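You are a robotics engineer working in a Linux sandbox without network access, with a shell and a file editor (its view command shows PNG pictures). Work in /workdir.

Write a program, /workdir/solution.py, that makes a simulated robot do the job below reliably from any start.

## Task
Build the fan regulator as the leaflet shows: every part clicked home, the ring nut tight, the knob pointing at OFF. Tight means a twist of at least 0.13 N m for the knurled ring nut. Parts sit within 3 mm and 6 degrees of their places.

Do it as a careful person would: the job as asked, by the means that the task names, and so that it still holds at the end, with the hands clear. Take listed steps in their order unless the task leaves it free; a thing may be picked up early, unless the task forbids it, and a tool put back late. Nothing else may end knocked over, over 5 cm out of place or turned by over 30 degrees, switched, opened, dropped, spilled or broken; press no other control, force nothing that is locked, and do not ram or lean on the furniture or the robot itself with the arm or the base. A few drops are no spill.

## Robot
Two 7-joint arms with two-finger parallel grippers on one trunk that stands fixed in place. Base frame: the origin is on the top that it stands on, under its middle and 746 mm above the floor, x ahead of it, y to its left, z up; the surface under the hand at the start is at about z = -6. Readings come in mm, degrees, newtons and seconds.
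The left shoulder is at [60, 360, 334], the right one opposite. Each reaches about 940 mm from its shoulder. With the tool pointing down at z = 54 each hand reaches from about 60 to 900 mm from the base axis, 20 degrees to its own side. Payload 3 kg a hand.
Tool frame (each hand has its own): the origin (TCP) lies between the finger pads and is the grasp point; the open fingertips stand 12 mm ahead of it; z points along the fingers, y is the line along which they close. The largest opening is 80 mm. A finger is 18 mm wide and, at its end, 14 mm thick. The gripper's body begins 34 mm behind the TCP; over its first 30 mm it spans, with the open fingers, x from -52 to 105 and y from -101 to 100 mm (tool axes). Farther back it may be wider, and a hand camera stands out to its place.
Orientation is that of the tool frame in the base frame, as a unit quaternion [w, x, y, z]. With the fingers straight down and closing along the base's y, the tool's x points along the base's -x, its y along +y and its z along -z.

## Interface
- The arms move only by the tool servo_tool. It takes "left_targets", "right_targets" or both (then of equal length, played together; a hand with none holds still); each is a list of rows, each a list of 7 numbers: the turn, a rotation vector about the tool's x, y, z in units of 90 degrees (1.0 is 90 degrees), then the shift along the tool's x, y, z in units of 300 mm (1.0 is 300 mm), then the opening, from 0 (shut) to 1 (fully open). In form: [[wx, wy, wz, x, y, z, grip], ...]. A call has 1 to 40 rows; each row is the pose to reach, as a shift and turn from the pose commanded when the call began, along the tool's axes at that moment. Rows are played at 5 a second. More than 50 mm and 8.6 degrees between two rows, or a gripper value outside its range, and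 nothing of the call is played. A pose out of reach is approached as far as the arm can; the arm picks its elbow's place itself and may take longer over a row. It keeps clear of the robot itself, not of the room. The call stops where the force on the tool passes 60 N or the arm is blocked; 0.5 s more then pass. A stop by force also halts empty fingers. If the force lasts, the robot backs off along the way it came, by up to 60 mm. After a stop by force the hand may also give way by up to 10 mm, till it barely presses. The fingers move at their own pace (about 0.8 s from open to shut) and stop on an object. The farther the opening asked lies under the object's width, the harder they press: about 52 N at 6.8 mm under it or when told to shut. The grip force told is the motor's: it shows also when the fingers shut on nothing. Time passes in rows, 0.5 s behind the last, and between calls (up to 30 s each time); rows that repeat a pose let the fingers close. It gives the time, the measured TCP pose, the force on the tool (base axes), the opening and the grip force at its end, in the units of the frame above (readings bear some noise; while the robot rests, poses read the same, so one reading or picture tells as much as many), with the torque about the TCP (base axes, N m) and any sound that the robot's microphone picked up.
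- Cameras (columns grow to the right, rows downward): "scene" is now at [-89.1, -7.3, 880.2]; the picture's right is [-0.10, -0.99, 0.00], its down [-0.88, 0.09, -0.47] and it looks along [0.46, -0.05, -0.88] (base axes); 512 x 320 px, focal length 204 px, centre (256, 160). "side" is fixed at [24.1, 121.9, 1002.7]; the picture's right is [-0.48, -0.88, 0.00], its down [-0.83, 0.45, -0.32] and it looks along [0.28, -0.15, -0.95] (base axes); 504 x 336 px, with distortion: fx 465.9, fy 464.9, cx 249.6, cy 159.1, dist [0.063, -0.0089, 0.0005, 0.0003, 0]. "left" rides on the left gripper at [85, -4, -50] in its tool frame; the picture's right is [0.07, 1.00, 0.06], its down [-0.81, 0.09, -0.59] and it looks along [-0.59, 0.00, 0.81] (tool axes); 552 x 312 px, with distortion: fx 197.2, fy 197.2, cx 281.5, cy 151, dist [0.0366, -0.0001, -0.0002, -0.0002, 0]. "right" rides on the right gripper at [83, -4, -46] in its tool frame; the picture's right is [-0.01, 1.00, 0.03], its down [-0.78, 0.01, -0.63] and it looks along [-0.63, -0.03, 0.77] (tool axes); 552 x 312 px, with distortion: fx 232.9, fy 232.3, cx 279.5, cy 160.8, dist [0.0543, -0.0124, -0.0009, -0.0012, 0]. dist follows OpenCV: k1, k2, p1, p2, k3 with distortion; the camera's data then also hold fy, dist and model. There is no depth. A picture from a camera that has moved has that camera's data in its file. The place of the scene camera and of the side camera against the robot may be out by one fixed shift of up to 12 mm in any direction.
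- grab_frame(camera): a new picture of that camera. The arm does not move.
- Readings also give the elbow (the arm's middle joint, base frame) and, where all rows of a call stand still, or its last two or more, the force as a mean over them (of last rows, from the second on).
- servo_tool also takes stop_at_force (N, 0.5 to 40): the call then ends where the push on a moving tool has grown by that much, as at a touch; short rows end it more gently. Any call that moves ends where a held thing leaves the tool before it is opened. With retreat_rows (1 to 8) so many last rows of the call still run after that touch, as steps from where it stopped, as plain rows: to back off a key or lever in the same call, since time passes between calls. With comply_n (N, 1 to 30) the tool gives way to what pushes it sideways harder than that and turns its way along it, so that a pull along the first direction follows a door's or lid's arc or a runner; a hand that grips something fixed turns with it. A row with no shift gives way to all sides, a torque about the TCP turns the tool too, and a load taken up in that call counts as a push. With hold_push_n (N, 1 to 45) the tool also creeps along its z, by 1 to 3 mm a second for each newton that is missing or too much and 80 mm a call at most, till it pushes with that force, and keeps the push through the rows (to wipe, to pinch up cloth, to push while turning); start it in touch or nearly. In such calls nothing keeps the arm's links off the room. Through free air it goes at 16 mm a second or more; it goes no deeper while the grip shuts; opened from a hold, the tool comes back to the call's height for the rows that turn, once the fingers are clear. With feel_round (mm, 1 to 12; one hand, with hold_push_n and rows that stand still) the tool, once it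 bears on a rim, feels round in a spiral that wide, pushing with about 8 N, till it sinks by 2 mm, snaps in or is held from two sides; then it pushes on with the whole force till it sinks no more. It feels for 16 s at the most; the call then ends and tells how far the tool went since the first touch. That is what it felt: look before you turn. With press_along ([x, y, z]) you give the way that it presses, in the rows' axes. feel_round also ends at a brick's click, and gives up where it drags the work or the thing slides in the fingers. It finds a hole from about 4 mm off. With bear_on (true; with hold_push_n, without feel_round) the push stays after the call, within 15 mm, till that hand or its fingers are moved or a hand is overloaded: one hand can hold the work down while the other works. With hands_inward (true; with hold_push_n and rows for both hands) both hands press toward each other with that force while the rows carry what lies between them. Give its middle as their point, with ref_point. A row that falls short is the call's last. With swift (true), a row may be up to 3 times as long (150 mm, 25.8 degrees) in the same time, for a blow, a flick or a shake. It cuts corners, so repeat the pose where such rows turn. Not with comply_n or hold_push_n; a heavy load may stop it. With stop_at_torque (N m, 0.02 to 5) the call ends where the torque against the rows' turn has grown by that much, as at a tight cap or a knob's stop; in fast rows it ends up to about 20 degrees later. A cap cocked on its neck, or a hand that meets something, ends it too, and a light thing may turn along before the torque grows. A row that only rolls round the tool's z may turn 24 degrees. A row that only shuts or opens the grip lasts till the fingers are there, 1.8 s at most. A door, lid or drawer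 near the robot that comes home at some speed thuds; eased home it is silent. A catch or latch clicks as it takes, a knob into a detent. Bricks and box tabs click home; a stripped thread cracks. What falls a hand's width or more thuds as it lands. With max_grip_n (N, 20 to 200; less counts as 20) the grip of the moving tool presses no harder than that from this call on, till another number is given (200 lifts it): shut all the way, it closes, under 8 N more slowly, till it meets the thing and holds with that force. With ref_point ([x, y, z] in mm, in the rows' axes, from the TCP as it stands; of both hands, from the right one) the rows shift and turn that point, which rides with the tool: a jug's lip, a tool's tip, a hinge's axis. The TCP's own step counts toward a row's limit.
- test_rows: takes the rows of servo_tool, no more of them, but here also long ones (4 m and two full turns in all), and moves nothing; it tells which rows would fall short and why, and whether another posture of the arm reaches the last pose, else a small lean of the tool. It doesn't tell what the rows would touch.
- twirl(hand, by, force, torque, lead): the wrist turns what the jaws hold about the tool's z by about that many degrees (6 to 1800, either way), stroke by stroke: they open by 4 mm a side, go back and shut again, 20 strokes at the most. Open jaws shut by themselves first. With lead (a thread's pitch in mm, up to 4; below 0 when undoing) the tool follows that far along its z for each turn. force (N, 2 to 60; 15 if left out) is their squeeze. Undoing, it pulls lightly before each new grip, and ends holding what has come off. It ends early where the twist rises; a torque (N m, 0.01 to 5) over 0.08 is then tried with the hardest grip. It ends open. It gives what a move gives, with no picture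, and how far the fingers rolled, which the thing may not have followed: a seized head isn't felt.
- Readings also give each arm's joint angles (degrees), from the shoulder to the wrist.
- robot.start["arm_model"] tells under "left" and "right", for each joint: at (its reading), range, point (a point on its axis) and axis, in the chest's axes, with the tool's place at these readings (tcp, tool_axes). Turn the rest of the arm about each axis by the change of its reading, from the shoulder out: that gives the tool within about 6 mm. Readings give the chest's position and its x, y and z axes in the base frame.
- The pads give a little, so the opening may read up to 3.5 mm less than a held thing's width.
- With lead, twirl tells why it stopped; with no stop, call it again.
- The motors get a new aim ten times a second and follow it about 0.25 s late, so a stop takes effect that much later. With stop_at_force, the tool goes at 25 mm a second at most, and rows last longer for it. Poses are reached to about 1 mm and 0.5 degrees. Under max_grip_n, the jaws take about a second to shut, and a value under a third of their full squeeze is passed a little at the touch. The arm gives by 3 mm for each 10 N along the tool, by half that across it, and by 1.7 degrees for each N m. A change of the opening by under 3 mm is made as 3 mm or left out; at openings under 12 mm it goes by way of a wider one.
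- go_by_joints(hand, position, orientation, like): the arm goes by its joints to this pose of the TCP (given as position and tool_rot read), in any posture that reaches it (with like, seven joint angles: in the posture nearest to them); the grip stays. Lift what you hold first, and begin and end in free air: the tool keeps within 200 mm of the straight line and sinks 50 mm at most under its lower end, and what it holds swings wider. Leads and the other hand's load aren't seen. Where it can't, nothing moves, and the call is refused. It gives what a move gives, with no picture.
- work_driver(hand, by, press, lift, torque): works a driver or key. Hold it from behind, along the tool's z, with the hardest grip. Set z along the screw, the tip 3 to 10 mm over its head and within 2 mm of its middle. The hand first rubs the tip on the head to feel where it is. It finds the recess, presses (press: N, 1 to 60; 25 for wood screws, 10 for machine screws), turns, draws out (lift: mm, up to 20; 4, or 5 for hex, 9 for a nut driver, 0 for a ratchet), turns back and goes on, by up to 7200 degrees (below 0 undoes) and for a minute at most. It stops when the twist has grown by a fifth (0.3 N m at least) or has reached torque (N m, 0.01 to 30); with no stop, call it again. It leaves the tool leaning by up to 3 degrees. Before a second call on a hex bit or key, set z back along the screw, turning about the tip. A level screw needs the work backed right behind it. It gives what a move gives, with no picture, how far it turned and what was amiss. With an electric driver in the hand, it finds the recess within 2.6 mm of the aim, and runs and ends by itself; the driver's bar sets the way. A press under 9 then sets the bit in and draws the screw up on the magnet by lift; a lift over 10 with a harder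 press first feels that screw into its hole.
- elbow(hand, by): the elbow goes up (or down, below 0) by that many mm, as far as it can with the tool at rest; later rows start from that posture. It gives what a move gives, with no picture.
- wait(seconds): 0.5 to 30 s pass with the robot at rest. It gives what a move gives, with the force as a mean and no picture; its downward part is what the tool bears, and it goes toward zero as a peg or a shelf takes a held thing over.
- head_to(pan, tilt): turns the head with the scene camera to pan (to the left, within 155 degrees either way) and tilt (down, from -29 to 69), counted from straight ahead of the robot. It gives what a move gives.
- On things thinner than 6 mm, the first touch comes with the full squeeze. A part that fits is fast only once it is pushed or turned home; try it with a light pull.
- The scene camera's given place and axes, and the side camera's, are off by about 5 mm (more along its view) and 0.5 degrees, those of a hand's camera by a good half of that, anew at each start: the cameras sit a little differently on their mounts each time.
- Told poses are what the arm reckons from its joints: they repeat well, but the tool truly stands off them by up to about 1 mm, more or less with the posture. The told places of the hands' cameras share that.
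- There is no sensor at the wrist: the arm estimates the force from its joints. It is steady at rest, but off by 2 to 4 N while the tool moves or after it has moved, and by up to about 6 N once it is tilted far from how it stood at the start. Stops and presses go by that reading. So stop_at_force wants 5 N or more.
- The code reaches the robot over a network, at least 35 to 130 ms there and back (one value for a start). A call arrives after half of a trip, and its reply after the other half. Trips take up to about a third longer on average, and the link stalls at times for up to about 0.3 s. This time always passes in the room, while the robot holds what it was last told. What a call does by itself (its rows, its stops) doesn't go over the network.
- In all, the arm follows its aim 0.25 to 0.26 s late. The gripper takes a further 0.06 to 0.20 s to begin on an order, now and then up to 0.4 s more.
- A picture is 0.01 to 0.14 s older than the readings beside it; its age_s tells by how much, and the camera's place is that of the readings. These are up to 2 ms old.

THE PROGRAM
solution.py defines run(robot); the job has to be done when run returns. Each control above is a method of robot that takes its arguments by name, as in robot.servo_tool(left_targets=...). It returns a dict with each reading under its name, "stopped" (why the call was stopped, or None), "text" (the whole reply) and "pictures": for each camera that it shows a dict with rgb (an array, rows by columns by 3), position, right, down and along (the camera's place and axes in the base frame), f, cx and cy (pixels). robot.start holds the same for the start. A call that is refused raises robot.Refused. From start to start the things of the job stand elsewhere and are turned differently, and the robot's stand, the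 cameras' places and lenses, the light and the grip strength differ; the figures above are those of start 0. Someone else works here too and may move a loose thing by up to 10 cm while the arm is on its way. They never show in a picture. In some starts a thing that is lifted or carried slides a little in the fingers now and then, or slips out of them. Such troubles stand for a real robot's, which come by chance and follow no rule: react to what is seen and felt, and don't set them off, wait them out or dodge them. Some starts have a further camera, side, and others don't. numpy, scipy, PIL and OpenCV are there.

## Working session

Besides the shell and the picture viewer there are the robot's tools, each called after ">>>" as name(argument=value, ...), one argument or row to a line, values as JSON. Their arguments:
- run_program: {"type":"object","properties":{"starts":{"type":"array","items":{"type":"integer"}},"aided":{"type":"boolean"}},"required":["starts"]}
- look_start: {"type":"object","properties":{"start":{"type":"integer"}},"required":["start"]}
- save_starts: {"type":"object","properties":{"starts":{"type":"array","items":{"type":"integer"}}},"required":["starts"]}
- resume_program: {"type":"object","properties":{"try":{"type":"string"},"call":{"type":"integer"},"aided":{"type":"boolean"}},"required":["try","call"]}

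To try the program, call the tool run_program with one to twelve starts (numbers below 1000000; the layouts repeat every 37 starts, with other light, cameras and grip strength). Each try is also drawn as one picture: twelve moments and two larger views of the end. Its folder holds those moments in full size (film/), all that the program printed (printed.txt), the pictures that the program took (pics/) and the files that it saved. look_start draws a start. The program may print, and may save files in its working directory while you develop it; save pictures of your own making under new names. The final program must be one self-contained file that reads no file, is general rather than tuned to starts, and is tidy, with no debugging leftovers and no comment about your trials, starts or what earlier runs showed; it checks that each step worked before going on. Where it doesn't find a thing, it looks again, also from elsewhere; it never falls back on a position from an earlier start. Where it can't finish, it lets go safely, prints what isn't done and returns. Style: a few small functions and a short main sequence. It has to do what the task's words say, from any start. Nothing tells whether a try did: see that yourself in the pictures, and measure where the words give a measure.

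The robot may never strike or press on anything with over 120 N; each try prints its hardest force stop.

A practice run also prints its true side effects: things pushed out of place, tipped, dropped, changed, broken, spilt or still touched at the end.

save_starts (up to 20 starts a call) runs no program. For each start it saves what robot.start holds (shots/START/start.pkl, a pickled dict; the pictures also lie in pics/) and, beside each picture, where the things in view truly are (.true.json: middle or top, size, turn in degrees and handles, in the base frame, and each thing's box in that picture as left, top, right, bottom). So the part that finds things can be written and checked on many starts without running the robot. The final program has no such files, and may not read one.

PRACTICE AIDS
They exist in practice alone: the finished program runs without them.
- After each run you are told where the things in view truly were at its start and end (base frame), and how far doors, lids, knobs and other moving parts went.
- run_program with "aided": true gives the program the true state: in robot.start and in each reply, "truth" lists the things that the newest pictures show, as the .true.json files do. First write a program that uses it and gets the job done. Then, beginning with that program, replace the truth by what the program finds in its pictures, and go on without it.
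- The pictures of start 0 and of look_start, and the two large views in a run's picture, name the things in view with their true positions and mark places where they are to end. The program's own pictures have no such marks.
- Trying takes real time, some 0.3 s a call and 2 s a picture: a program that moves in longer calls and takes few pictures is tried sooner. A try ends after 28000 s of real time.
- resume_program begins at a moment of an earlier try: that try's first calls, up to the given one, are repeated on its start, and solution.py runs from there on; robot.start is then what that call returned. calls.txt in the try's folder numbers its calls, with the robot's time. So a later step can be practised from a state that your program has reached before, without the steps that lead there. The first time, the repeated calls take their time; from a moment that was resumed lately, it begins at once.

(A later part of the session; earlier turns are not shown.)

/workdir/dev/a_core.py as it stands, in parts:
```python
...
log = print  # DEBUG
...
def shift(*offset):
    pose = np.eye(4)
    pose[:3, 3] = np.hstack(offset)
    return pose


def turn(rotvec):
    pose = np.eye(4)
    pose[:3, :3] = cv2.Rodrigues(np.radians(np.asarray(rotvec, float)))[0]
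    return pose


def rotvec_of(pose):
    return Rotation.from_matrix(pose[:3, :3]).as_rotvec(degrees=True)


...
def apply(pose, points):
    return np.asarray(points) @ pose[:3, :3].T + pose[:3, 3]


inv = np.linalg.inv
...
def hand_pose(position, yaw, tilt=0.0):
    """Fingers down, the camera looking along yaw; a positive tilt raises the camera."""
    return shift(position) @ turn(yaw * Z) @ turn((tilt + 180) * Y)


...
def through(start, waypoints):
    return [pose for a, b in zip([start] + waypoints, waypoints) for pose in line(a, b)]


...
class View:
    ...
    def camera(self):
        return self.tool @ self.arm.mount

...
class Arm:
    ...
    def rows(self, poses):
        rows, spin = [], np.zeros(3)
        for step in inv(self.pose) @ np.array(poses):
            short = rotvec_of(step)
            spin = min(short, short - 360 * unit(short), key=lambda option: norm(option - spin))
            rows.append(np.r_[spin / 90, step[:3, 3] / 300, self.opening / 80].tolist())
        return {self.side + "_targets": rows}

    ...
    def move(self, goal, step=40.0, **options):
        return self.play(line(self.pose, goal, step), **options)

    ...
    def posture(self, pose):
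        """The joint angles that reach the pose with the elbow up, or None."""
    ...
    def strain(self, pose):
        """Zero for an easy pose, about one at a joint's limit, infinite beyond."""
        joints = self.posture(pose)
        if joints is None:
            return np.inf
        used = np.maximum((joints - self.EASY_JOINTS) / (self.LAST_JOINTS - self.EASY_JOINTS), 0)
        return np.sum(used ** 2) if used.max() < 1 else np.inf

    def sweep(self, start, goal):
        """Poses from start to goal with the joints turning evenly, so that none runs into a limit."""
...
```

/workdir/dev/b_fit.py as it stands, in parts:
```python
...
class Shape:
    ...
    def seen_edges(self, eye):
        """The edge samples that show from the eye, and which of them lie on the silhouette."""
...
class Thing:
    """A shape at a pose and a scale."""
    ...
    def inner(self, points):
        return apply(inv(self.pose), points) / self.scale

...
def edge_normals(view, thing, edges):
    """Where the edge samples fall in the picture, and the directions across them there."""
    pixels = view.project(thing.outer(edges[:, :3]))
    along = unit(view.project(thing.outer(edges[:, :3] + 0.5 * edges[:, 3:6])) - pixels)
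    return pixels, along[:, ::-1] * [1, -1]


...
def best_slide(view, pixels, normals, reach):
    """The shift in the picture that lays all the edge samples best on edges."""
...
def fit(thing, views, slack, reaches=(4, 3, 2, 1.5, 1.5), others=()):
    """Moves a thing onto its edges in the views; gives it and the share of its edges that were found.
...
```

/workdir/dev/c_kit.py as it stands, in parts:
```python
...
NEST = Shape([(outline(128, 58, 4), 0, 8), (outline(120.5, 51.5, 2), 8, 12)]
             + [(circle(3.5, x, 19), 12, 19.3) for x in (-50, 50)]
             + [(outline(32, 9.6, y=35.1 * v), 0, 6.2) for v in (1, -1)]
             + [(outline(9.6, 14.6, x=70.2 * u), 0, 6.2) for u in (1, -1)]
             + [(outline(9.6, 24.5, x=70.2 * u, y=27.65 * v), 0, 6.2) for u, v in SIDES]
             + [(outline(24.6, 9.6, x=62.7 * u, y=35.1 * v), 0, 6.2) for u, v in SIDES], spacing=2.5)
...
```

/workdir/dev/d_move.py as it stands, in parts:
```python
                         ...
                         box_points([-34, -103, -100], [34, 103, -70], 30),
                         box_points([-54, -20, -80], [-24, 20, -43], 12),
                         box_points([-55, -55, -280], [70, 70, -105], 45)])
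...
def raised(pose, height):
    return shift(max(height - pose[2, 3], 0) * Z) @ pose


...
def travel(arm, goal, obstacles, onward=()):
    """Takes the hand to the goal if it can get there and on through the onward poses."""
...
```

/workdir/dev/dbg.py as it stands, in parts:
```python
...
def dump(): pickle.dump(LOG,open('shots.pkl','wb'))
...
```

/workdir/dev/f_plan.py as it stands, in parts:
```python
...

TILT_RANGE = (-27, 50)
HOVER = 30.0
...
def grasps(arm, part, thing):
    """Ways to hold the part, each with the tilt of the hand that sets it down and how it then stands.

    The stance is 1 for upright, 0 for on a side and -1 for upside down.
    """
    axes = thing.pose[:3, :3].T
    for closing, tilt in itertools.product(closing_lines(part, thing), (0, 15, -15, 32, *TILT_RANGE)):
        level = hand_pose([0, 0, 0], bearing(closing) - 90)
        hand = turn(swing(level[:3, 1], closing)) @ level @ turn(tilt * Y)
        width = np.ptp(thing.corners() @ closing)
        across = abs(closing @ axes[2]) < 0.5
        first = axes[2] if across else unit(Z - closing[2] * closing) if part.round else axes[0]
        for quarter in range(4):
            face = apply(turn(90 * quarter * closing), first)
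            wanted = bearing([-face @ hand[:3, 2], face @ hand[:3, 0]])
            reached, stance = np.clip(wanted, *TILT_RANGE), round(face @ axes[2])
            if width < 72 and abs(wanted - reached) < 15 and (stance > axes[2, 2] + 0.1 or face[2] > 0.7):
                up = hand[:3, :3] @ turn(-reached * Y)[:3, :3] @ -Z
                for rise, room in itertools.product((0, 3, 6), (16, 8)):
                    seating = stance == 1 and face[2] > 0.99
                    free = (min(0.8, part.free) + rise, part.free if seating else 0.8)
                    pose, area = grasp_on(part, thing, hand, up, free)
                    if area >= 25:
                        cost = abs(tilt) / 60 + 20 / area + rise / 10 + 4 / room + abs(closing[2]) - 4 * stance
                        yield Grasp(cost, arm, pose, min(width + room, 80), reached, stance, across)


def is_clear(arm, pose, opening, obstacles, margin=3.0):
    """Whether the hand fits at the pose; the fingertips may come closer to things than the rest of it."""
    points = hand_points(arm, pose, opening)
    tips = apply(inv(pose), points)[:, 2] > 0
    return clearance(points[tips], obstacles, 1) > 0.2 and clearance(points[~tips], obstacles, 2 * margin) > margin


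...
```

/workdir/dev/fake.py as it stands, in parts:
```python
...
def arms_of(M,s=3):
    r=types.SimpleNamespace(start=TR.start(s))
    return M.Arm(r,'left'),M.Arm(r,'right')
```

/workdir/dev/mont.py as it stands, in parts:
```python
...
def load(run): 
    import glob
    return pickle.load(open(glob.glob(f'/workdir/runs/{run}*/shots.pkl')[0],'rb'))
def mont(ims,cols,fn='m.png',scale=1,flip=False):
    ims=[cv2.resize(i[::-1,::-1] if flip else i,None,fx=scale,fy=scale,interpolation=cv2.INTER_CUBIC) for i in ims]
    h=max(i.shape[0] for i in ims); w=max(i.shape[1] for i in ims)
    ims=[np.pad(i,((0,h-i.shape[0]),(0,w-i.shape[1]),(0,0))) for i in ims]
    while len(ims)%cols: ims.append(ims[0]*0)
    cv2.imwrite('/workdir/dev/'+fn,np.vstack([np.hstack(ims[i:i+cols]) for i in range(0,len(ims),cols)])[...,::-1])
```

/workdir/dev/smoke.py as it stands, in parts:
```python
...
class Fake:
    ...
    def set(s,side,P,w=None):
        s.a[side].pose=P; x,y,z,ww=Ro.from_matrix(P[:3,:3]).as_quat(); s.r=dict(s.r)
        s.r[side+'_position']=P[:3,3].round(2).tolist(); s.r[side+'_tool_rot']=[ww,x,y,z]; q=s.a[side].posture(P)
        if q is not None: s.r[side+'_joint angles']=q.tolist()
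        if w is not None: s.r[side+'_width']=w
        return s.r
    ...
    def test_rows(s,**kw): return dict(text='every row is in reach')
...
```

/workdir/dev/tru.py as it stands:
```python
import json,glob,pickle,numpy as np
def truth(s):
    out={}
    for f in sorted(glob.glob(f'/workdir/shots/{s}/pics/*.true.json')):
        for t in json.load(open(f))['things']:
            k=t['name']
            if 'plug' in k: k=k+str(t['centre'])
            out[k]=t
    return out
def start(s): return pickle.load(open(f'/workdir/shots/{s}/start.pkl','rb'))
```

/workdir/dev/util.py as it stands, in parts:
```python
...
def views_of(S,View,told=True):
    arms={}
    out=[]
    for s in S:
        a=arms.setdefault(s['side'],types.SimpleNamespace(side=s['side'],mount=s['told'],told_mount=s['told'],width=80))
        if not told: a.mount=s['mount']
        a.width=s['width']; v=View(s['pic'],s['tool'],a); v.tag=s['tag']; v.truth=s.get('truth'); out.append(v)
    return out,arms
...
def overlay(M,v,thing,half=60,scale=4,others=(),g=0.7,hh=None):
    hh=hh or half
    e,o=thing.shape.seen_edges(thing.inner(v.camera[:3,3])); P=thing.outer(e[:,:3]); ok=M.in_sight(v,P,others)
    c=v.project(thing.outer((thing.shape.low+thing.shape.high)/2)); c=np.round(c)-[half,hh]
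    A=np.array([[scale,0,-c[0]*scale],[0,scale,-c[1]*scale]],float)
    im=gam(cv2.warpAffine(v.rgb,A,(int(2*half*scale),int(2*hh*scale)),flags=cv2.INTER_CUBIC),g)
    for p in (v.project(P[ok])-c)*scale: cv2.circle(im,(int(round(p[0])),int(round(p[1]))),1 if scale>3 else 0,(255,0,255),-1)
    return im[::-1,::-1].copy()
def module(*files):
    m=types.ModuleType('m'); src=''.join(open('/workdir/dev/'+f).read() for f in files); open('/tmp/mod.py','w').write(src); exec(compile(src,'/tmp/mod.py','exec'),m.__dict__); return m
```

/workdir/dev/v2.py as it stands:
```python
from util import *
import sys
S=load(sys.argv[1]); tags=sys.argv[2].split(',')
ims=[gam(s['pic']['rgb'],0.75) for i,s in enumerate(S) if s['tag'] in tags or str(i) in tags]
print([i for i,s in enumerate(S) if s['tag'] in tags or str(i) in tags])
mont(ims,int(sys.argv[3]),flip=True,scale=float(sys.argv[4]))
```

```bash
cd /workdir/dev; sed -i 's|box_points(\[-54, -20, -80\], \[-24, 20, -43\], 12)|box_points([-52.5, -20, -80], [-24, 20, -45], 12)|' d_move.py; sed -i 's|TILT_RANGE = (-27, 50)|TILT_RANGE = (-25, 50)|; s|abs(wanted - reached) < 15|abs(wanted - reached) < 16|; s|margin=3.0|margin=2.5|' f_plan.py
cat > t9.py <<'E'
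from fake import *
M=module('a_core.py','b_fit.py','c_kit.py','d_move.py')
o=[]
for s in range(40):
    o.append([np.r_[a.mount[:3,3],M.apply(M.hand_pose([0,0,15.5],0,-25)@a.mount,M.CAMERA_POINTS)[:,2].min()] for a in arms_of(M,s)])
o=np.array(o); print(o.min(0),o.mean(0),o.max(0),sep='\n')
E
python t9.py; ./mk.sh a_core.py b_fit.py c_kit.py d_move.py f_plan.py dbg.py e7.py; python smoke.py 0 500 | grep -E "^[a-z]|options|picked|Err|Fail" | cut -c1-70 | paste - - -
```

```text
[[ 83.    -4.68 -54.1    3.59]
 [ 80.9   -6.4  -52.9    4.11]]
[[ 89.13  -0.35 -50.79   8.35]
 [ 87.13  -0.22 -49.73   8.48]]
[[ 94.6    6.37 -47.88  13.09]
 [ 93.1    4.8  -45.7   12.68]]
right 7 0.9 [352.  -7.   5.] [  0.   0. -84.] 0.921875 0.921875 [0. 0.	left 7 0.9 [352.  -7.   5.] [  0.   0. -84.] 0.921875 0.921875 [0. 0. 	circuit board
   options 12 [-6.39, -6.15, -6.12, -6.06]	 picked left tilt 0 -7.016709298534876e-15 1 True 0.0 60.25 [0. 0. 0.]	rotary switch
   options 13 [-3.01, -1.11, 0.32, 0.32]	 picked right tilt 25 50.0 1 False 0.0 43.65624999999997 [0. 0. 0.]	   options 13 [-3.01, -1.11, 0.32, 0.32]
 picked right tilt 25 50.0 1 False 0.0 43.65624999999997 [0. 0. 0.]	   options 13 [-3.01, -1.11, 0.32, 0.32]	 picked right tilt 25 50.0 1 False 0.0 43.65624999999997 [0. 0. 0.]
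   options 13 [-3.01, -1.11, 0.32, 0.32]	 picked right tilt 25 50.0 1 False 0.0 43.65624999999997 [0. 0. 0.]	small capacitor
   options 1 [1.95]	 picked left tilt 32 32.00000000000001 0 False 0.0 24.59375 [0. 0. 0.]	   options 1 [1.45]
 picked left tilt 32 32.00000000000001 0 False 0.0 24.59375 [0. 0. 0.]	   options 1 [1.45]	 picked left tilt 32 32.00000000000001 0 False 0.0 24.59375 [0. 0. 0.]
   options 1 [1.45]	 picked left tilt 32 32.00000000000001 0 False 0.0 24.59375 [0. 0. 0.]	medium capacitor
   options 18 [0.69, 0.69, 0.7, 0.91]	 picked left tilt 15 15.000000000000025 0 False 0.0 31.671875000000057	   options 18 [0.69, 0.69, 0.7, 0.91]
 picked left tilt 15 15.000000000000025 0 False 0.0 31.671875000000057	   options 18 [0.69, 0.69, 0.7, 0.91]	 picked left tilt 15 15.000000000000025 0 False 0.0 31.671875000000057
   options 18 [0.69, 0.69, 0.7, 0.91]	 picked left tilt 15 15.000000000000025 0 False 0.0 31.671875000000057	large capacitor
   options 34 [-3.11, -1.86, -1.39, 0.36]	 picked right tilt 25 50.0 1 False 0.0 40.89062500000006 [0. 0. 0.]	   options 34 [-3.11, -1.86, -1.39, 0.36]
 picked right tilt 25 50.0 1 False 0.0 40.89062500000006 [0. 0. 0.]	   options 34 [-3.11, -1.86, -1.39, 0.36]	 picked right tilt 25 50.0 1 False 0.0 40.89062500000006 [0. 0. 0.]
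   options 34 [-3.11, -1.86, -1.39, 0.36]	 picked right tilt 25 50.0 1 False 0.0 40.89062500000006 [0. 0. 0.]	terminal block
   options 19 [0.4, 0.4, 0.43, 0.7]	 picked right tilt 0 2.5444437451550996e-14 0 False 0.0 29.82812500000	   options 19 [0.4, 0.4, 0.43, 0.7]
 picked right tilt 0 2.5444437451550996e-14 0 False 0.0 29.82812500000	   options 19 [0.4, 0.4, 0.43, 0.7]	 picked right tilt 0 2.5444437451550996e-14 0 False 0.0 29.82812500000
   options 19 [0.4, 0.4, 0.43, 0.7]	 picked right tilt 0 2.5444437451550996e-14 0 False 0.0 29.82812500000	ceramic resistor
   options 15 [0.67, 0.82, 0.86, 0.94]	 picked right tilt 0 -2.544443744782659e-14 0 False 0.0 22.75000000000	   options 15 [0.67, 0.82, 0.86, 0.94]
 picked right tilt 0 -2.544443744782659e-14 0 False 0.0 22.75000000000	   options 15 [0.67, 0.82, 0.86, 0.94]	 picked right tilt 0 -2.544443744782659e-14 0 False 0.0 22.75000000000
   options 15 [0.67, 0.82, 0.86, 0.94]	 picked right tilt 0 -2.544443744782659e-14 0 False 0.0 22.75000000000	cover
   options 20 [-6.65, -6.16, -3.64, -3.63]	 picked right tilt 0 -7.016709298534876e-15 1 True 0.0 69.468750000000	dial plate
   options 10 [-6.38, -6.38, -5.88, -5.88]	 picked right tilt 0 -7.016709298534876e-15 1 True 0.0 65.781250000000	ring nut
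   options 61 [-6.25, -6.25, -6.25, -6.25]	 picked left tilt 0 -7.016709298534876e-15 1 True 0.0 37.2031250000000	knob
   options 164 [-6.57, -6.57, -6.57, -6.57]	 picked left tilt 0 -7.016709298534876e-15 1 True 0.0 43.0109375000000	real 46 cpu 47 pics 177
```

>>> run_program(
  starts=[0],
  aided=true,
)

```text
start 0: the program ran to its end; ended at 132 s after 110 calls; force stops 0; side effects: none; picture: runs/012_start0/film.png
truly, at the start (base frame, mm): dial plate middle [422.0, -267.0, 18.0], turned -12.0 degrees; circuit board middle [364.0, 197.0, 18.0], turned -101.0 degrees; rotary switch middle [226.0, 281.0, 17.0], turned -117.0 degrees; large capacitor middle [297.0, 293.0, 10.0], turned -107.0 degrees; medium capacitor middle [318.0, -99.0, 9.0], turned -39.0 degrees; small capacitor middle [489.0, -72.0, -3.0], turned -150.0 degrees; ceramic resistor middle [287.0, -17.0, 9.0], turned -24.0 degrees; terminal block middle [467.0, -367.0, -2.0], turned -140.0 degrees; regulator cover middle [380.0, -181.0, 21.0], turned 16.0 degrees; knurled ring nut middle [241.0, -378.0, -3.0], turned 78.0 degrees; regulator knob middle [268.0, -56.0, 13.0], turned -100.0 degrees; fan regulator leaflet middle [595.0, 94.0, 126.0], turned -84.0 degrees; yellow link lead middle [349.0, -523.0, -5.0]; regulator base middle [352.0, -7.0, 14.0], turned -84.0 degrees; yellow link plug middle [267.0, -540.0, -2.0], turned 116.0 degrees; yellow link plug middle [287.0, -557.0, -2.0], turned 96.0 degrees
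truly, at the end (base frame, mm): dial plate middle [419.0, -268.0, 18.0], turned -12.0 degrees; circuit board middle [349.0, -8.0, 19.0], turned -84.0 degrees; rotary switch middle [225.0, 280.0, 17.0], turned -117.0 degrees; large capacitor middle [296.0, 292.0, 10.0], turned -107.0 degrees; medium capacitor middle [315.0, -100.0, 9.0], turned -39.0 degrees; small capacitor middle [489.0, -72.0, -3.0], turned -150.0 degrees; ceramic resistor middle [285.0, -18.0, 9.0], turned -24.0 degrees; terminal block middle [467.0, -367.0, -2.0], turned -140.0 degrees; regulator cover middle [378.0, -183.0, 21.0], turned 16.0 degrees; knurled ring nut middle [241.0, -378.0, -3.0], turned 78.0 degrees; regulator knob middle [266.0, -57.0, 13.0], turned -100.0 degrees
EXC
```

```bash
cd /workdir/runs/012_start0; cut -c1-330 log.txt | head -120
```

```text
right 7 0.2893600674450627 [352.01 -10.02   7.08] [  0.     0.   -83.69] 0.8714192676268963 0.921875 [0.31 4.02 1.79]
left 7 0.5916833887891855 [351.38  -6.75   5.02] [  0.     0.   -84.07] 0.9198112156958425 0.921875 [-2.48 -1.58  0.57]
circuit board
STATE 54
 locate left 2 q0.83 [363.39 196.79  18.22] [[364.0, 197.0, 18.0], -101.0, 0, [16.0, 21.0]] 15.459808549983824 5.024227044555785
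   options 12 [-6.39, -6.15, -6.12, -6.06]
 picked left tilt 0 -7.016709298534876e-15 1 True 43.4 60.15093835340036 [-1.6 -0.5  0.4]
   in hand q0.77 [-0.14 -0.11 -0.1 ] [ 0.04  0.12 -0.15]
   in hand q0.77 [-0.15 -0.11 -0.09] [ 0.05  0.11 -0.15]
   in hand q0.78 [-0.14 -0.15 -0.1 ] [ 0.16  0.11 -0.13]
True
STATE 74
  touch [0.41 0.76 0.8 ] [-0.3 -0.9 -0.2] None [[352.0, -7.0, 20.0], -84.0, 0, [17.0, 23.0]]
  feel [ 0.92 -2.29 -0.7 ] [-0.4 -0.5 -0.6] snap ['t: 102.0', 'the left tool went since the first touch: [-3.1, -0.9, -1.0]', 'heard: snap', 'stopped in row 20 (left hand): it sank and bears again, or is held from two sides; the commanded pose is now the measured one'] [[349.0, -8.0, 19.0], -84.0, 0, [16.0, 21.0]]
  relax [ 1.02 -2.3  -0.8 ] [-1.9 -0.5  2.3] None
  after [[349.0, -8.0, 19.0], -84.0, 0, [16.0, 21.0]] [[349.0, -8.0, 14.0], -84.0, 0, [5.0, 23.0]]
rotary switch
STATE 82
   short right [244.36 309.43  64.28] [74.6  45.73  0.   91.2   0.   43.06 24.36]  mm and 0.0 degrees; no clear posture reaches the last pose from here; it does with the tool turned by [-12.0, 10.0, 0.0] degrees about the base axes)
   short right [244.36 309.43  64.28] [74.6  45.73  0.   91.2   0.   43.06 24.36]  mm and 0.0 degrees; no clear posture reaches the last pose from here; it does with the tool turned by [-12.0, 10.0, 0.0] degrees about the base axes)
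   short right [244.36 309.43  64.28] [74.6  45.73  0.   91.2   0.   43.06 24.36]  mm and 2.0 degrees; no clear posture reaches the last pose from here; it does with the tool turned by [-12.0, 10.0, 0.0] degrees about the base axes)
 locate right 1 q0.27 [224.77 280.26  17.35] [[225.0, 280.0, 17.0], -117.0, 90, [5.0, 29.0]] 5.392653274561097 5.024227044555785
   options 13 [-3.01, -1.13, 0.32, 0.32]
   short right [229.91 290.67  20.84] [ 70.28  46.1    0.   106.9  -52.32   3.48  58.23]  mm and 0.0 degrees; no clear posture reaches the last pose from here; it does with the tool turned by [-11.0, 27.0, 9.0] degrees about the base axes)
   short right [229.91 290.67  20.84] [ 70.28  46.1    0.   106.9  -52.32   3.48  58.23]  mm and 0.0 degrees; no clear posture reaches the last pose from here; it does with the tool turned by [-11.0, 27.0, 9.0] degrees about the base axes)
   short right [229.91 290.67  20.84] [ 70.28  46.1    0.   106.9  -52.32   3.48  58.23]  mm and 0.0 degrees; no clear posture reaches the last pose from here; it does with the tool turned by [-11.0, 27.0, 9.0] degrees about the base axes)
   short left [229.66 290.16  20.45] [ 51.2   17.4    0.   168.75 -70.02  47.69   7.56] 0 mm and 7.0 degrees; no clear posture reaches the last pose from here; it does with the tool turned by [9.0, 17.0, 23.0] degrees about the base axes)
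   short left [229.66 290.16  20.45] [ 51.2   17.4    0.   168.75 -70.02  47.69   7.56] 0 mm and 3.0 degrees; no clear posture reaches the last pose from here; it does with the tool turned by [9.0, 17.0, 23.0] degrees about the base axes)
   short left [229.66 290.16  20.45] [ 51.2   17.4    0.   168.75 -70.02  47.69   7.56] 0 mm and 2.0 degrees; no clear posture reaches the last pose from here; it does with the tool turned by [9.0, 17.0, 23.0] degrees about the base axes)
   short right [231.49 293.87  19.98] [  75.32   48.13    0.     94.73   -0.03   37.17 -168.37] 0 mm and 6.0 degrees; no clear posture reaches the last pose from here; it does with the tool turned by [13.0, 27.0, 0.0] degrees about the base axes)
   short right [231.49 293.87  19.98] [  75.32   48.13    0.     94.73   -0.03   37.17 -168.37] 0 mm and 2.0 degrees; no clear posture reaches the last pose from here; it does with the tool turned by [13.0, 27.0, 0.0] degrees about the base axes)
   short right [231.49 293.87  19.98] [  75.32   48.13    0.     94.73   -0.03   37.17 -168.37] 0 mm and 0.0 degrees; no clear posture reaches the last pose from here; it does with the tool turned by [13.0, 27.0, 0.0] degrees about the base axes)
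   short right [231.49 293.87  19.98] [75.3  48.15  0.   94.71  0.01 37.12 11.58]  mm and 0.0 degrees; no clear posture reaches the last pose from here; it does with the tool turned by [-10.0, 28.0, 0.0] degrees about the base axes)
   short right [231.49 293.87  19.98] [75.3  48.15  0.   94.71  0.01 37.12 11.58]  mm and 2.0 degrees; no clear posture reaches the last pose from here; it does with the tool turned by [-10.0, 28.0, 0.0] degrees about the base axes)
   short right [231.49 293.87  19.98] [75.3  48.15  0.   94.71  0.01 37.12 11.58]  mm and 0.0 degrees; no clear posture reaches the last pose from here; it does with the tool turned by [-10.0, 28.0, 0.0] degrees about the base axes)
   short right [231.14 293.17  19.88] [  74.73   45.45    0.    106.02  -11.74   14.1  -157.95] 0 mm and 4.0 degrees; no clear posture reaches the last pose from here; it does with the tool turned by [13.0, 26.0, 8.0] degrees about the base axes)
   short right [231.14 293.17  19.88] [  74.73   45.45    0.    106.02  -11.74   14.1  -157.95] 0 mm and 2.0 degrees; no clear posture reaches the last pose from here; it does with the tool turned by [13.0, 26.0, 8.0] degrees about the base axes)
   short right [231.14 293.17  19.88] [  74.73   45.45    0.    106.02  -11.74   14.1  -157.95] 0 mm and 0.0 degrees; no clear posture reaches the last pose from here; it does with the tool turned by [13.0, 26.0, 8.0] degrees about the base axes)
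Traceback (most recent call last):
  File "solution.py", line 833, in run
    try: run2(Spy(robot))
         ~~~~^^^^^^^^^^^^
  File "solution.py", line 930, in run2
    else: raise Failed('no move')
          ^^^^^^^^^^^^^^^^^^^^^^^
<run_path>.Failed: no move

real 101 cpu 11 pics 23
```

```bash
cd /workdir/dev; cat > e8.py <<'E'
def run2(robot):
    L,R=Arm(robot,'left'),Arm(robot,'right')
    hi=lambda a: hand_pose([400,440*a.sign,660],0,30)
    for a in (L,R): a.move(raised(a.pose,350)); log(a.posture(hi(a)),travel(a,hi(a),[]),a.joints,a.elbow)
    seen=set()
    for a,st in ((R,hand_pose([330,200,150],70)),(L,hand_pose([430,300,150],0,20))):
        travel(a,st,[])
        for b in (-75,-40,0,30):
            for r in (120,140,175,210,250):
                row=[]
                for rel in (0,180,90,45):
                    for lean in (0,15,30,50):
                        c=np.array([60,360,20])+r*apply(turn(b*Z),X)
                        g=shift(c)@turn(lean*apply(turn(b*Z),Y))@hand_pose([0,0,0],b+rel)
                        q=a.posture(g)
                        if q is None or q[3]>180: row.append('.'); continue
                        up=shift(60*Z)@g if a is R else shift(15*Z+70*apply(turn(b*Z),X))@g
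                        path=through(a.pose,a.sweep(a.pose,up)+[g]); path=path[::-(len(path)//40+1)][::-1]
                        try: t=robot.test_rows(**a.rows(path))['text']
                        except Exception as e: row.append('R'); continue
                        ch='Y' if 'fall short' not in t else ('n' if 'no clear posture' in t else 'p')
                        row.append(ch if a.strain(g)<np.inf else ch+'!')
                        if ch!='Y' and len(seen)<400: seen.add(t)
                    row.append('|')
                log(a.side,b,r,' '.join('%-2s'%x for x in row))
        travel(a,hi(a),[])
    pickle.dump(seen,open('texts.pkl','wb'))
E
./mk.sh a_core.py b_fit.py c_kit.py d_move.py f_plan.py dbg.py e8.py; python smoke.py 0 3; python v2.py 012 0,1,2,3,4,5 3 0.9
```

```text
left 30 210 .  Y! Y  Y  |  .  Y! Y  Y  |  .  Y! Y  Y  |  .  Y! Y  Y  | 
left 30 250 Y! Y  Y  Y  |  Y! Y  Y  Y  |  Y! Y  Y  Y  |  Y! Y  Y  Y  | 
real 10 cpu 11 pics 0
[0, 1, 2, 3, 4, 5]
```

>>> run_program(
  starts=[0],
  aided=true,
)

```text
start 0: the program ran to its end; ended at 67 s after 438 calls; force stops 0; side effects: none; picture: runs/013_start0/film.png
truly, at the start (base frame, mm): dial plate middle [422.0, -267.0, 18.0], turned -12.0 degrees; circuit board middle [364.0, 197.0, 18.0], turned -101.0 degrees; rotary switch middle [226.0, 281.0, 17.0], turned -117.0 degrees; large capacitor middle [297.0, 293.0, 10.0], turned -107.0 degrees; medium capacitor middle [318.0, -99.0, 9.0], turned -39.0 degrees; small capacitor middle [489.0, -72.0, -3.0], turned -150.0 degrees; ceramic resistor middle [287.0, -17.0, 9.0], turned -24.0 degrees; terminal block middle [467.0, -367.0, -2.0], turned -140.0 degrees; regulator cover middle [380.0, -181.0, 21.0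], turned 16.0 degrees; knurled ring nut middle [241.0, -378.0, -3.0], turned 78.0 degrees; regulator knob middle [268.0, -56.0, 13.0], turned -100.0 degrees; fan regulator leaflet middle [595.0, 94.0, 126.0], turned -84.0 degrees; yellow link lead middle [349.0, -523.0, -5.0]; regulator base middle [352.0, -7.0, 14.0], turned -84.0 degrees; yellow link plug middle [267.0, -540.0, -2.0], turned 116.0 degrees; yellow link plug middle [287.0, -557.0, -2.0], turned 96.0 degrees
truly, at the end (base frame, mm): dial plate middle [422.0, -267.0, 18.0], turned -12.0 degrees; circuit board middle [364.0, 197.0, 18.0], turned -101.0 degrees; rotary switch middle [226.0, 281.0, 17.0], turned -117.0 degrees; large capacitor middle [297.0, 293.0, 10.0], turned -107.0 degrees; medium capacitor middle [318.0, -99.0, 9.0], turned -39.0 degrees; small capacitor middle [489.0, -72.0, -3.0], turned -150.0 degrees; ceramic resistor middle [287.0, -17.0, 9.0], turned -24.0 degrees; terminal block middle [467.0, -367.0, -2.0], turned -140.0 degrees; regulator cover middle [380.0, -181.0, 21.0], turned 16.0 degrees; knurled ring nut middle [241.0, -378.0, -3.0], turned 78.0 degrees; regulator knob middle [268.0, -56.0, 13.0], turned -100.0 degrees
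```

```bash
cd /workdir/runs/013_start0; cat log.txt; python -c "
import pickle,re,collections
T=pickle.load(open('texts.pkl','rb'))
c=collections.Counter(re.sub(r'-?[\d.]+','#',t)[:330] for t in T)
for k,v in c.most_common(5): print(v,k)"
```

```text
[ -9.05  -5.37   0.    72.45  -7.39 142.41 -13.68] True [ -0.8  -5.4  -7.4  72.4  -7.9 142.4 -13. ] [112.  370.9 656.1]
[ -9.1   -5.41   0.    72.51  -7.37 142.34 -13.7 ] True [ -3.1  -5.3  -5.6  72.3  -7.4 142.4 -13.3] [ 112.  -371.2  656. ]
right -75 120 n  n! n  n! |  n  n  n  p! |  n  n  n! n! |  n! n  n  n! | 
right -75 140 n  n! n  Y! |  n  n  p  Y! |  n  n  n  n! |  n! n  n! p! | 
right -75 175 n  n! Y  Y! |  p  Y  Y  Y! |  n  n  p  Y! |  p! Y  p! Y! | 
right -75 210 n  Y  Y! Y! |  Y  Y  Y! Y! |  Y  Y  Y! Y! |  Y! Y  Y! Y! | 
right -75 250 Y  .  Y! Y! |  Y  .  Y! Y! |  Y  .  Y! Y! |  Y  .  Y! Y! | 
right -40 120 n! n  n  n  |  n  n  n  Y  |  n  n  n  n  |  n  n  n  n  | 
right -40 140 n! n  n  Y  |  n  n  Y  Y  |  n  n  n  n  |  n  n  n  Y  | 
right -40 175 n! n  Y  Y  |  Y  Y  Y  Y  |  n  n  Y  Y  |  Y  Y  Y  Y  | 
right -40 210 n! Y  Y  Y  |  Y  Y  Y  Y  |  Y  Y  Y  Y  |  Y  Y  Y  Y  | 
right -40 250 Y  Y  Y  Y  |  Y  Y  Y  Y  |  Y  Y  Y  Y  |  Y  Y  Y  Y  | 
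right 0 120 n  n  n  n  |  n  n  n  Y  |  n  n  n  n  |  n  n  n  n  | 
right 0 140 n  n  n  Y  |  n  n  Y  Y  |  n  n  n  n  |  n  n  p  Y  | 
right 0 175 n  n  Y  .  |  Y  Y  Y  .  |  n  n  Y  .  |  Y  Y  Y  .  | 
right 0 210 n  Y  Y  .  |  Y  Y  Y  .  |  Y  Y  Y  .  |  Y  Y  Y  .  | 
right 0 250 Y  Y  .  .  |  Y  Y  .  .  |  Y  Y  .  .  |  Y  Y  .  .  | 
right 30 120 n  .  .  .  |  n  .  .  .  |  n  .  .  .  |  n  .  .  .  | 
right 30 140 n! .  .  .  |  n! .  .  .  |  n! .  .  .  |  n! .  .  .  | 
right 30 175 .  .  .  .  |  .  .  .  .  |  .  .  .  .  |  .  .  .  .  | 
right 30 210 .  .  .  .  |  .  .  .  .  |  .  .  .  .  |  .  .  .  .  | 
right 30 250 .  .  .  .  |  .  .  .  .  |  .  .  .  .  |  .  .  .  .  | 
left -75 120 .  .  .  n  |  .  .  .  Y  |  .  .  .  n  |  .  .  .  n  | 
left -75 140 .  .  n! Y  |  .  .  p! Y  |  .  .  n! n  |  .  .  n! Y  | 
left -75 175 .  .  Y  Y  |  .  .  Y  Y  |  .  .  Y  Y  |  .  .  Y  Y  | 
left -75 210 .  Y! Y  Y  |  .  Y! Y  Y  |  .  Y! Y  Y  |  .  Y! Y  Y  | 
left -75 250 Y! Y  Y  p  |  Y! Y  Y  p  |  Y! Y  Y  Y  |  Y! Y  Y  Y  | 
left -40 120 .  .  .  n  |  .  .  .  Y  |  .  .  .  n  |  .  .  .  n  | 
left -40 140 .  .  n! Y  |  .  .  p! Y  |  .  .  n! n  |  .  .  n! Y  | 
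left -40 175 .  .  Y  Y  |  .  .  Y  Y  |  .  .  Y  Y  |  .  .  Y  Y  | 
left -40 210 .  Y! Y  Y  |  .  Y! Y  Y  |  .  Y! Y  Y  |  .  Y! Y  Y  | 
left -40 250 Y! Y  Y  Y  |  Y! Y  Y  Y  |  Y! Y  Y  Y  |  Y! Y  Y  Y  | 
left 0 120 .  .  .  n  |  .  .  .  Y  |  .  .  .  n  |  .  .  .  n  | 
left 0 140 .  .  n! Y  |  .  .  p! Y  |  .  .  n! n  |  .  .  Y! Y  | 
left 0 175 .  .  Y  Y  |  .  .  Y  Y  |  .  .  Y  Y  |  .  .  Y  Y  | 
left 0 210 .  Y! Y  Y  |  .  Y! Y  Y  |  .  Y! Y  Y  |  .  Y! Y  Y  | 
left 0 250 Y! Y  Y  Y  |  Y! Y  Y  Y  |  Y! Y  Y  Y  |  Y! Y  Y  Y  | 
left 30 120 .  .  .  Y  |  .  .  .  Y  |  .  .  .  n  |  .  .  .  n  | 
left 30 140 .  .  n! Y  |  .  .  p! Y  |  .  .  n! Y  |  .  .  Y! Y  | 
left 30 175 .  .  Y  Y  |  .  .  Y  Y  |  .  .  Y  Y  |  .  .  Y  Y  | 
left 30 210 .  Y! Y  Y  |  .  Y! Y  Y  |  .  Y! Y  Y  |  .  Y! Y  Y  | 
left 30 250 Y! Y  Y  Y  |  Y! Y  Y  Y  |  Y! Y  Y  Y  |  Y! Y  Y  Y  | 
real 90 cpu 12 pics 0
16 left hand would fall short: row # (row #: the arm would meet the robot's body; short by # mm and # degrees; no clear posture reaches the last pose from here; it does with the tool turned by [#, #, #] degrees about the base axes)
11 right hand would fall short: row #, #, #, # (row #: the arm would meet the robot's body; short by # mm and # degrees; no clear posture reaches the last pose from here)
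11 right hand would fall short: row #, #, # (row #: the arm would meet the robot's body; short by # mm and # degrees; no clear posture reaches the last pose from here; it does with the tool turned by [#, #, #] degrees about the base axes)
8 right hand would fall short: row #, #, #, #, # (row #: the arm would meet the other arm; short by # mm and # degrees; no clear posture reaches the last pose from here)
8 right hand would fall short: row #, #, #, #, # (row #: the arm would meet the robot's body; short by # mm and # degrees; no clear posture reaches the last pose from here)
```

View /workdir/dev/m.png

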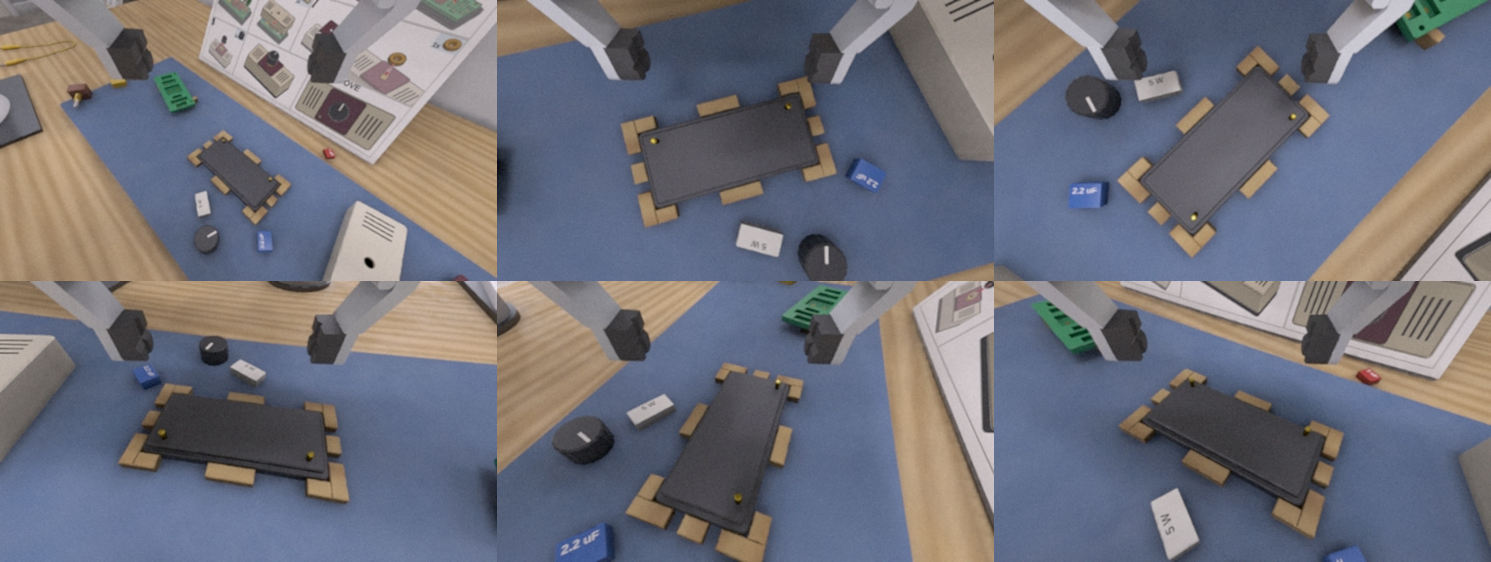

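```bash
cd /workdir/dev; cat > t10.py <<'E'
from util import *
import tru as TR
M=module('a_core.py','b_fit.py','c_kit.py'); globals().update({k:v for k,v in M.__dict__.items() if k[0]!='_'})
for s in (0,37,1,38):
    T=TR.truth(s); print(s,[(k[:6],[int(x) for x in T[k]['centre'][:2]]) for k in ('regulator base','rotary switch','large capacitor','small capacitor','knurled ring nut','regulator cover') if k in T])
V,arms=views_of(load('012'),View); a=arms['right']; vs=[v for v in V if v.arm is a and v.tag=='nest']
th=Thing(NEST,shift(351.4,-6.75,5)@turn(-84*Z),0.92)
for v in vs:
    e,_=th.shape.seen_edges(th.inner(v.camera[:3,3])); px,nm=edge_normals(v,th,e); print(best_slide(v,px,nm,12),best_slide(v,px,nm,25))
mont([overlay(M,v,th,130,2,hh=90) for v in vs[:6]],3)
for R in ((12,8,6,4,3,2,1.5,1.5),(24,12,6,4,3,2,1.5,1.5)):
    a.mount=a.told_mount
    n,q=fit(th,vs,[5,5,5,0,0,2,.03,3,3,3,.3,.3,.3],R); print(q,n.position,n.scale,a.mount[:3,3]-a.told_mount[:3,3],rotvec_of(a.mount@inv(a.told_mount)))
E
python t10.py
```

```text
0 [('regula', [352, -7]), ('rotary', [226, 281]), ('large ', [297, 293]), ('small ', [489, -72]), ('knurle', [241, -378]), ('regula', [380, -181])]
37 [('regula', [352, -7]), ('rotary', [226, 281]), ('large ', [297, 293]), ('small ', [478, -59]), ('knurle', [241, -378]), ('regula', [380, -181])]
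1 [('regula', [358, -90]), ('rotary', [184, 208]), ('large ', [230, 46]), ('small ', [406, -34]), ('knurle', [301, -372]), ('regula', [471, -205])]
38 [('regula', [358, -90]), ('rotary', [200, 218]), ('large ', [230, 46]), ('small ', [406, -34]), ('knurle', [301, -372]), ('regula', [471, -205])]
[-2.  5.] [-2.  5.]
[-10.  10.] [-10.  10.]
[4. 3.] [4. 3.]
[-8. 10.] [-8. 10.]
[-1.  1.] [-1.  1.]
[-12.  11.] [-13.  11.]
[2. 3.] [2. 3.]
0.5678283471901293 [352.1   -6.99   5.15] 0.9148054918955598 [ 9.19  0.44 -5.54] [ 0.05  0.29 -0.2 ]
0.28480129307983304 [352.09 -10.95   3.73] 0.8645445206297638 [-1.18  5.11  6.49] [1.15 1.51 0.49]
```

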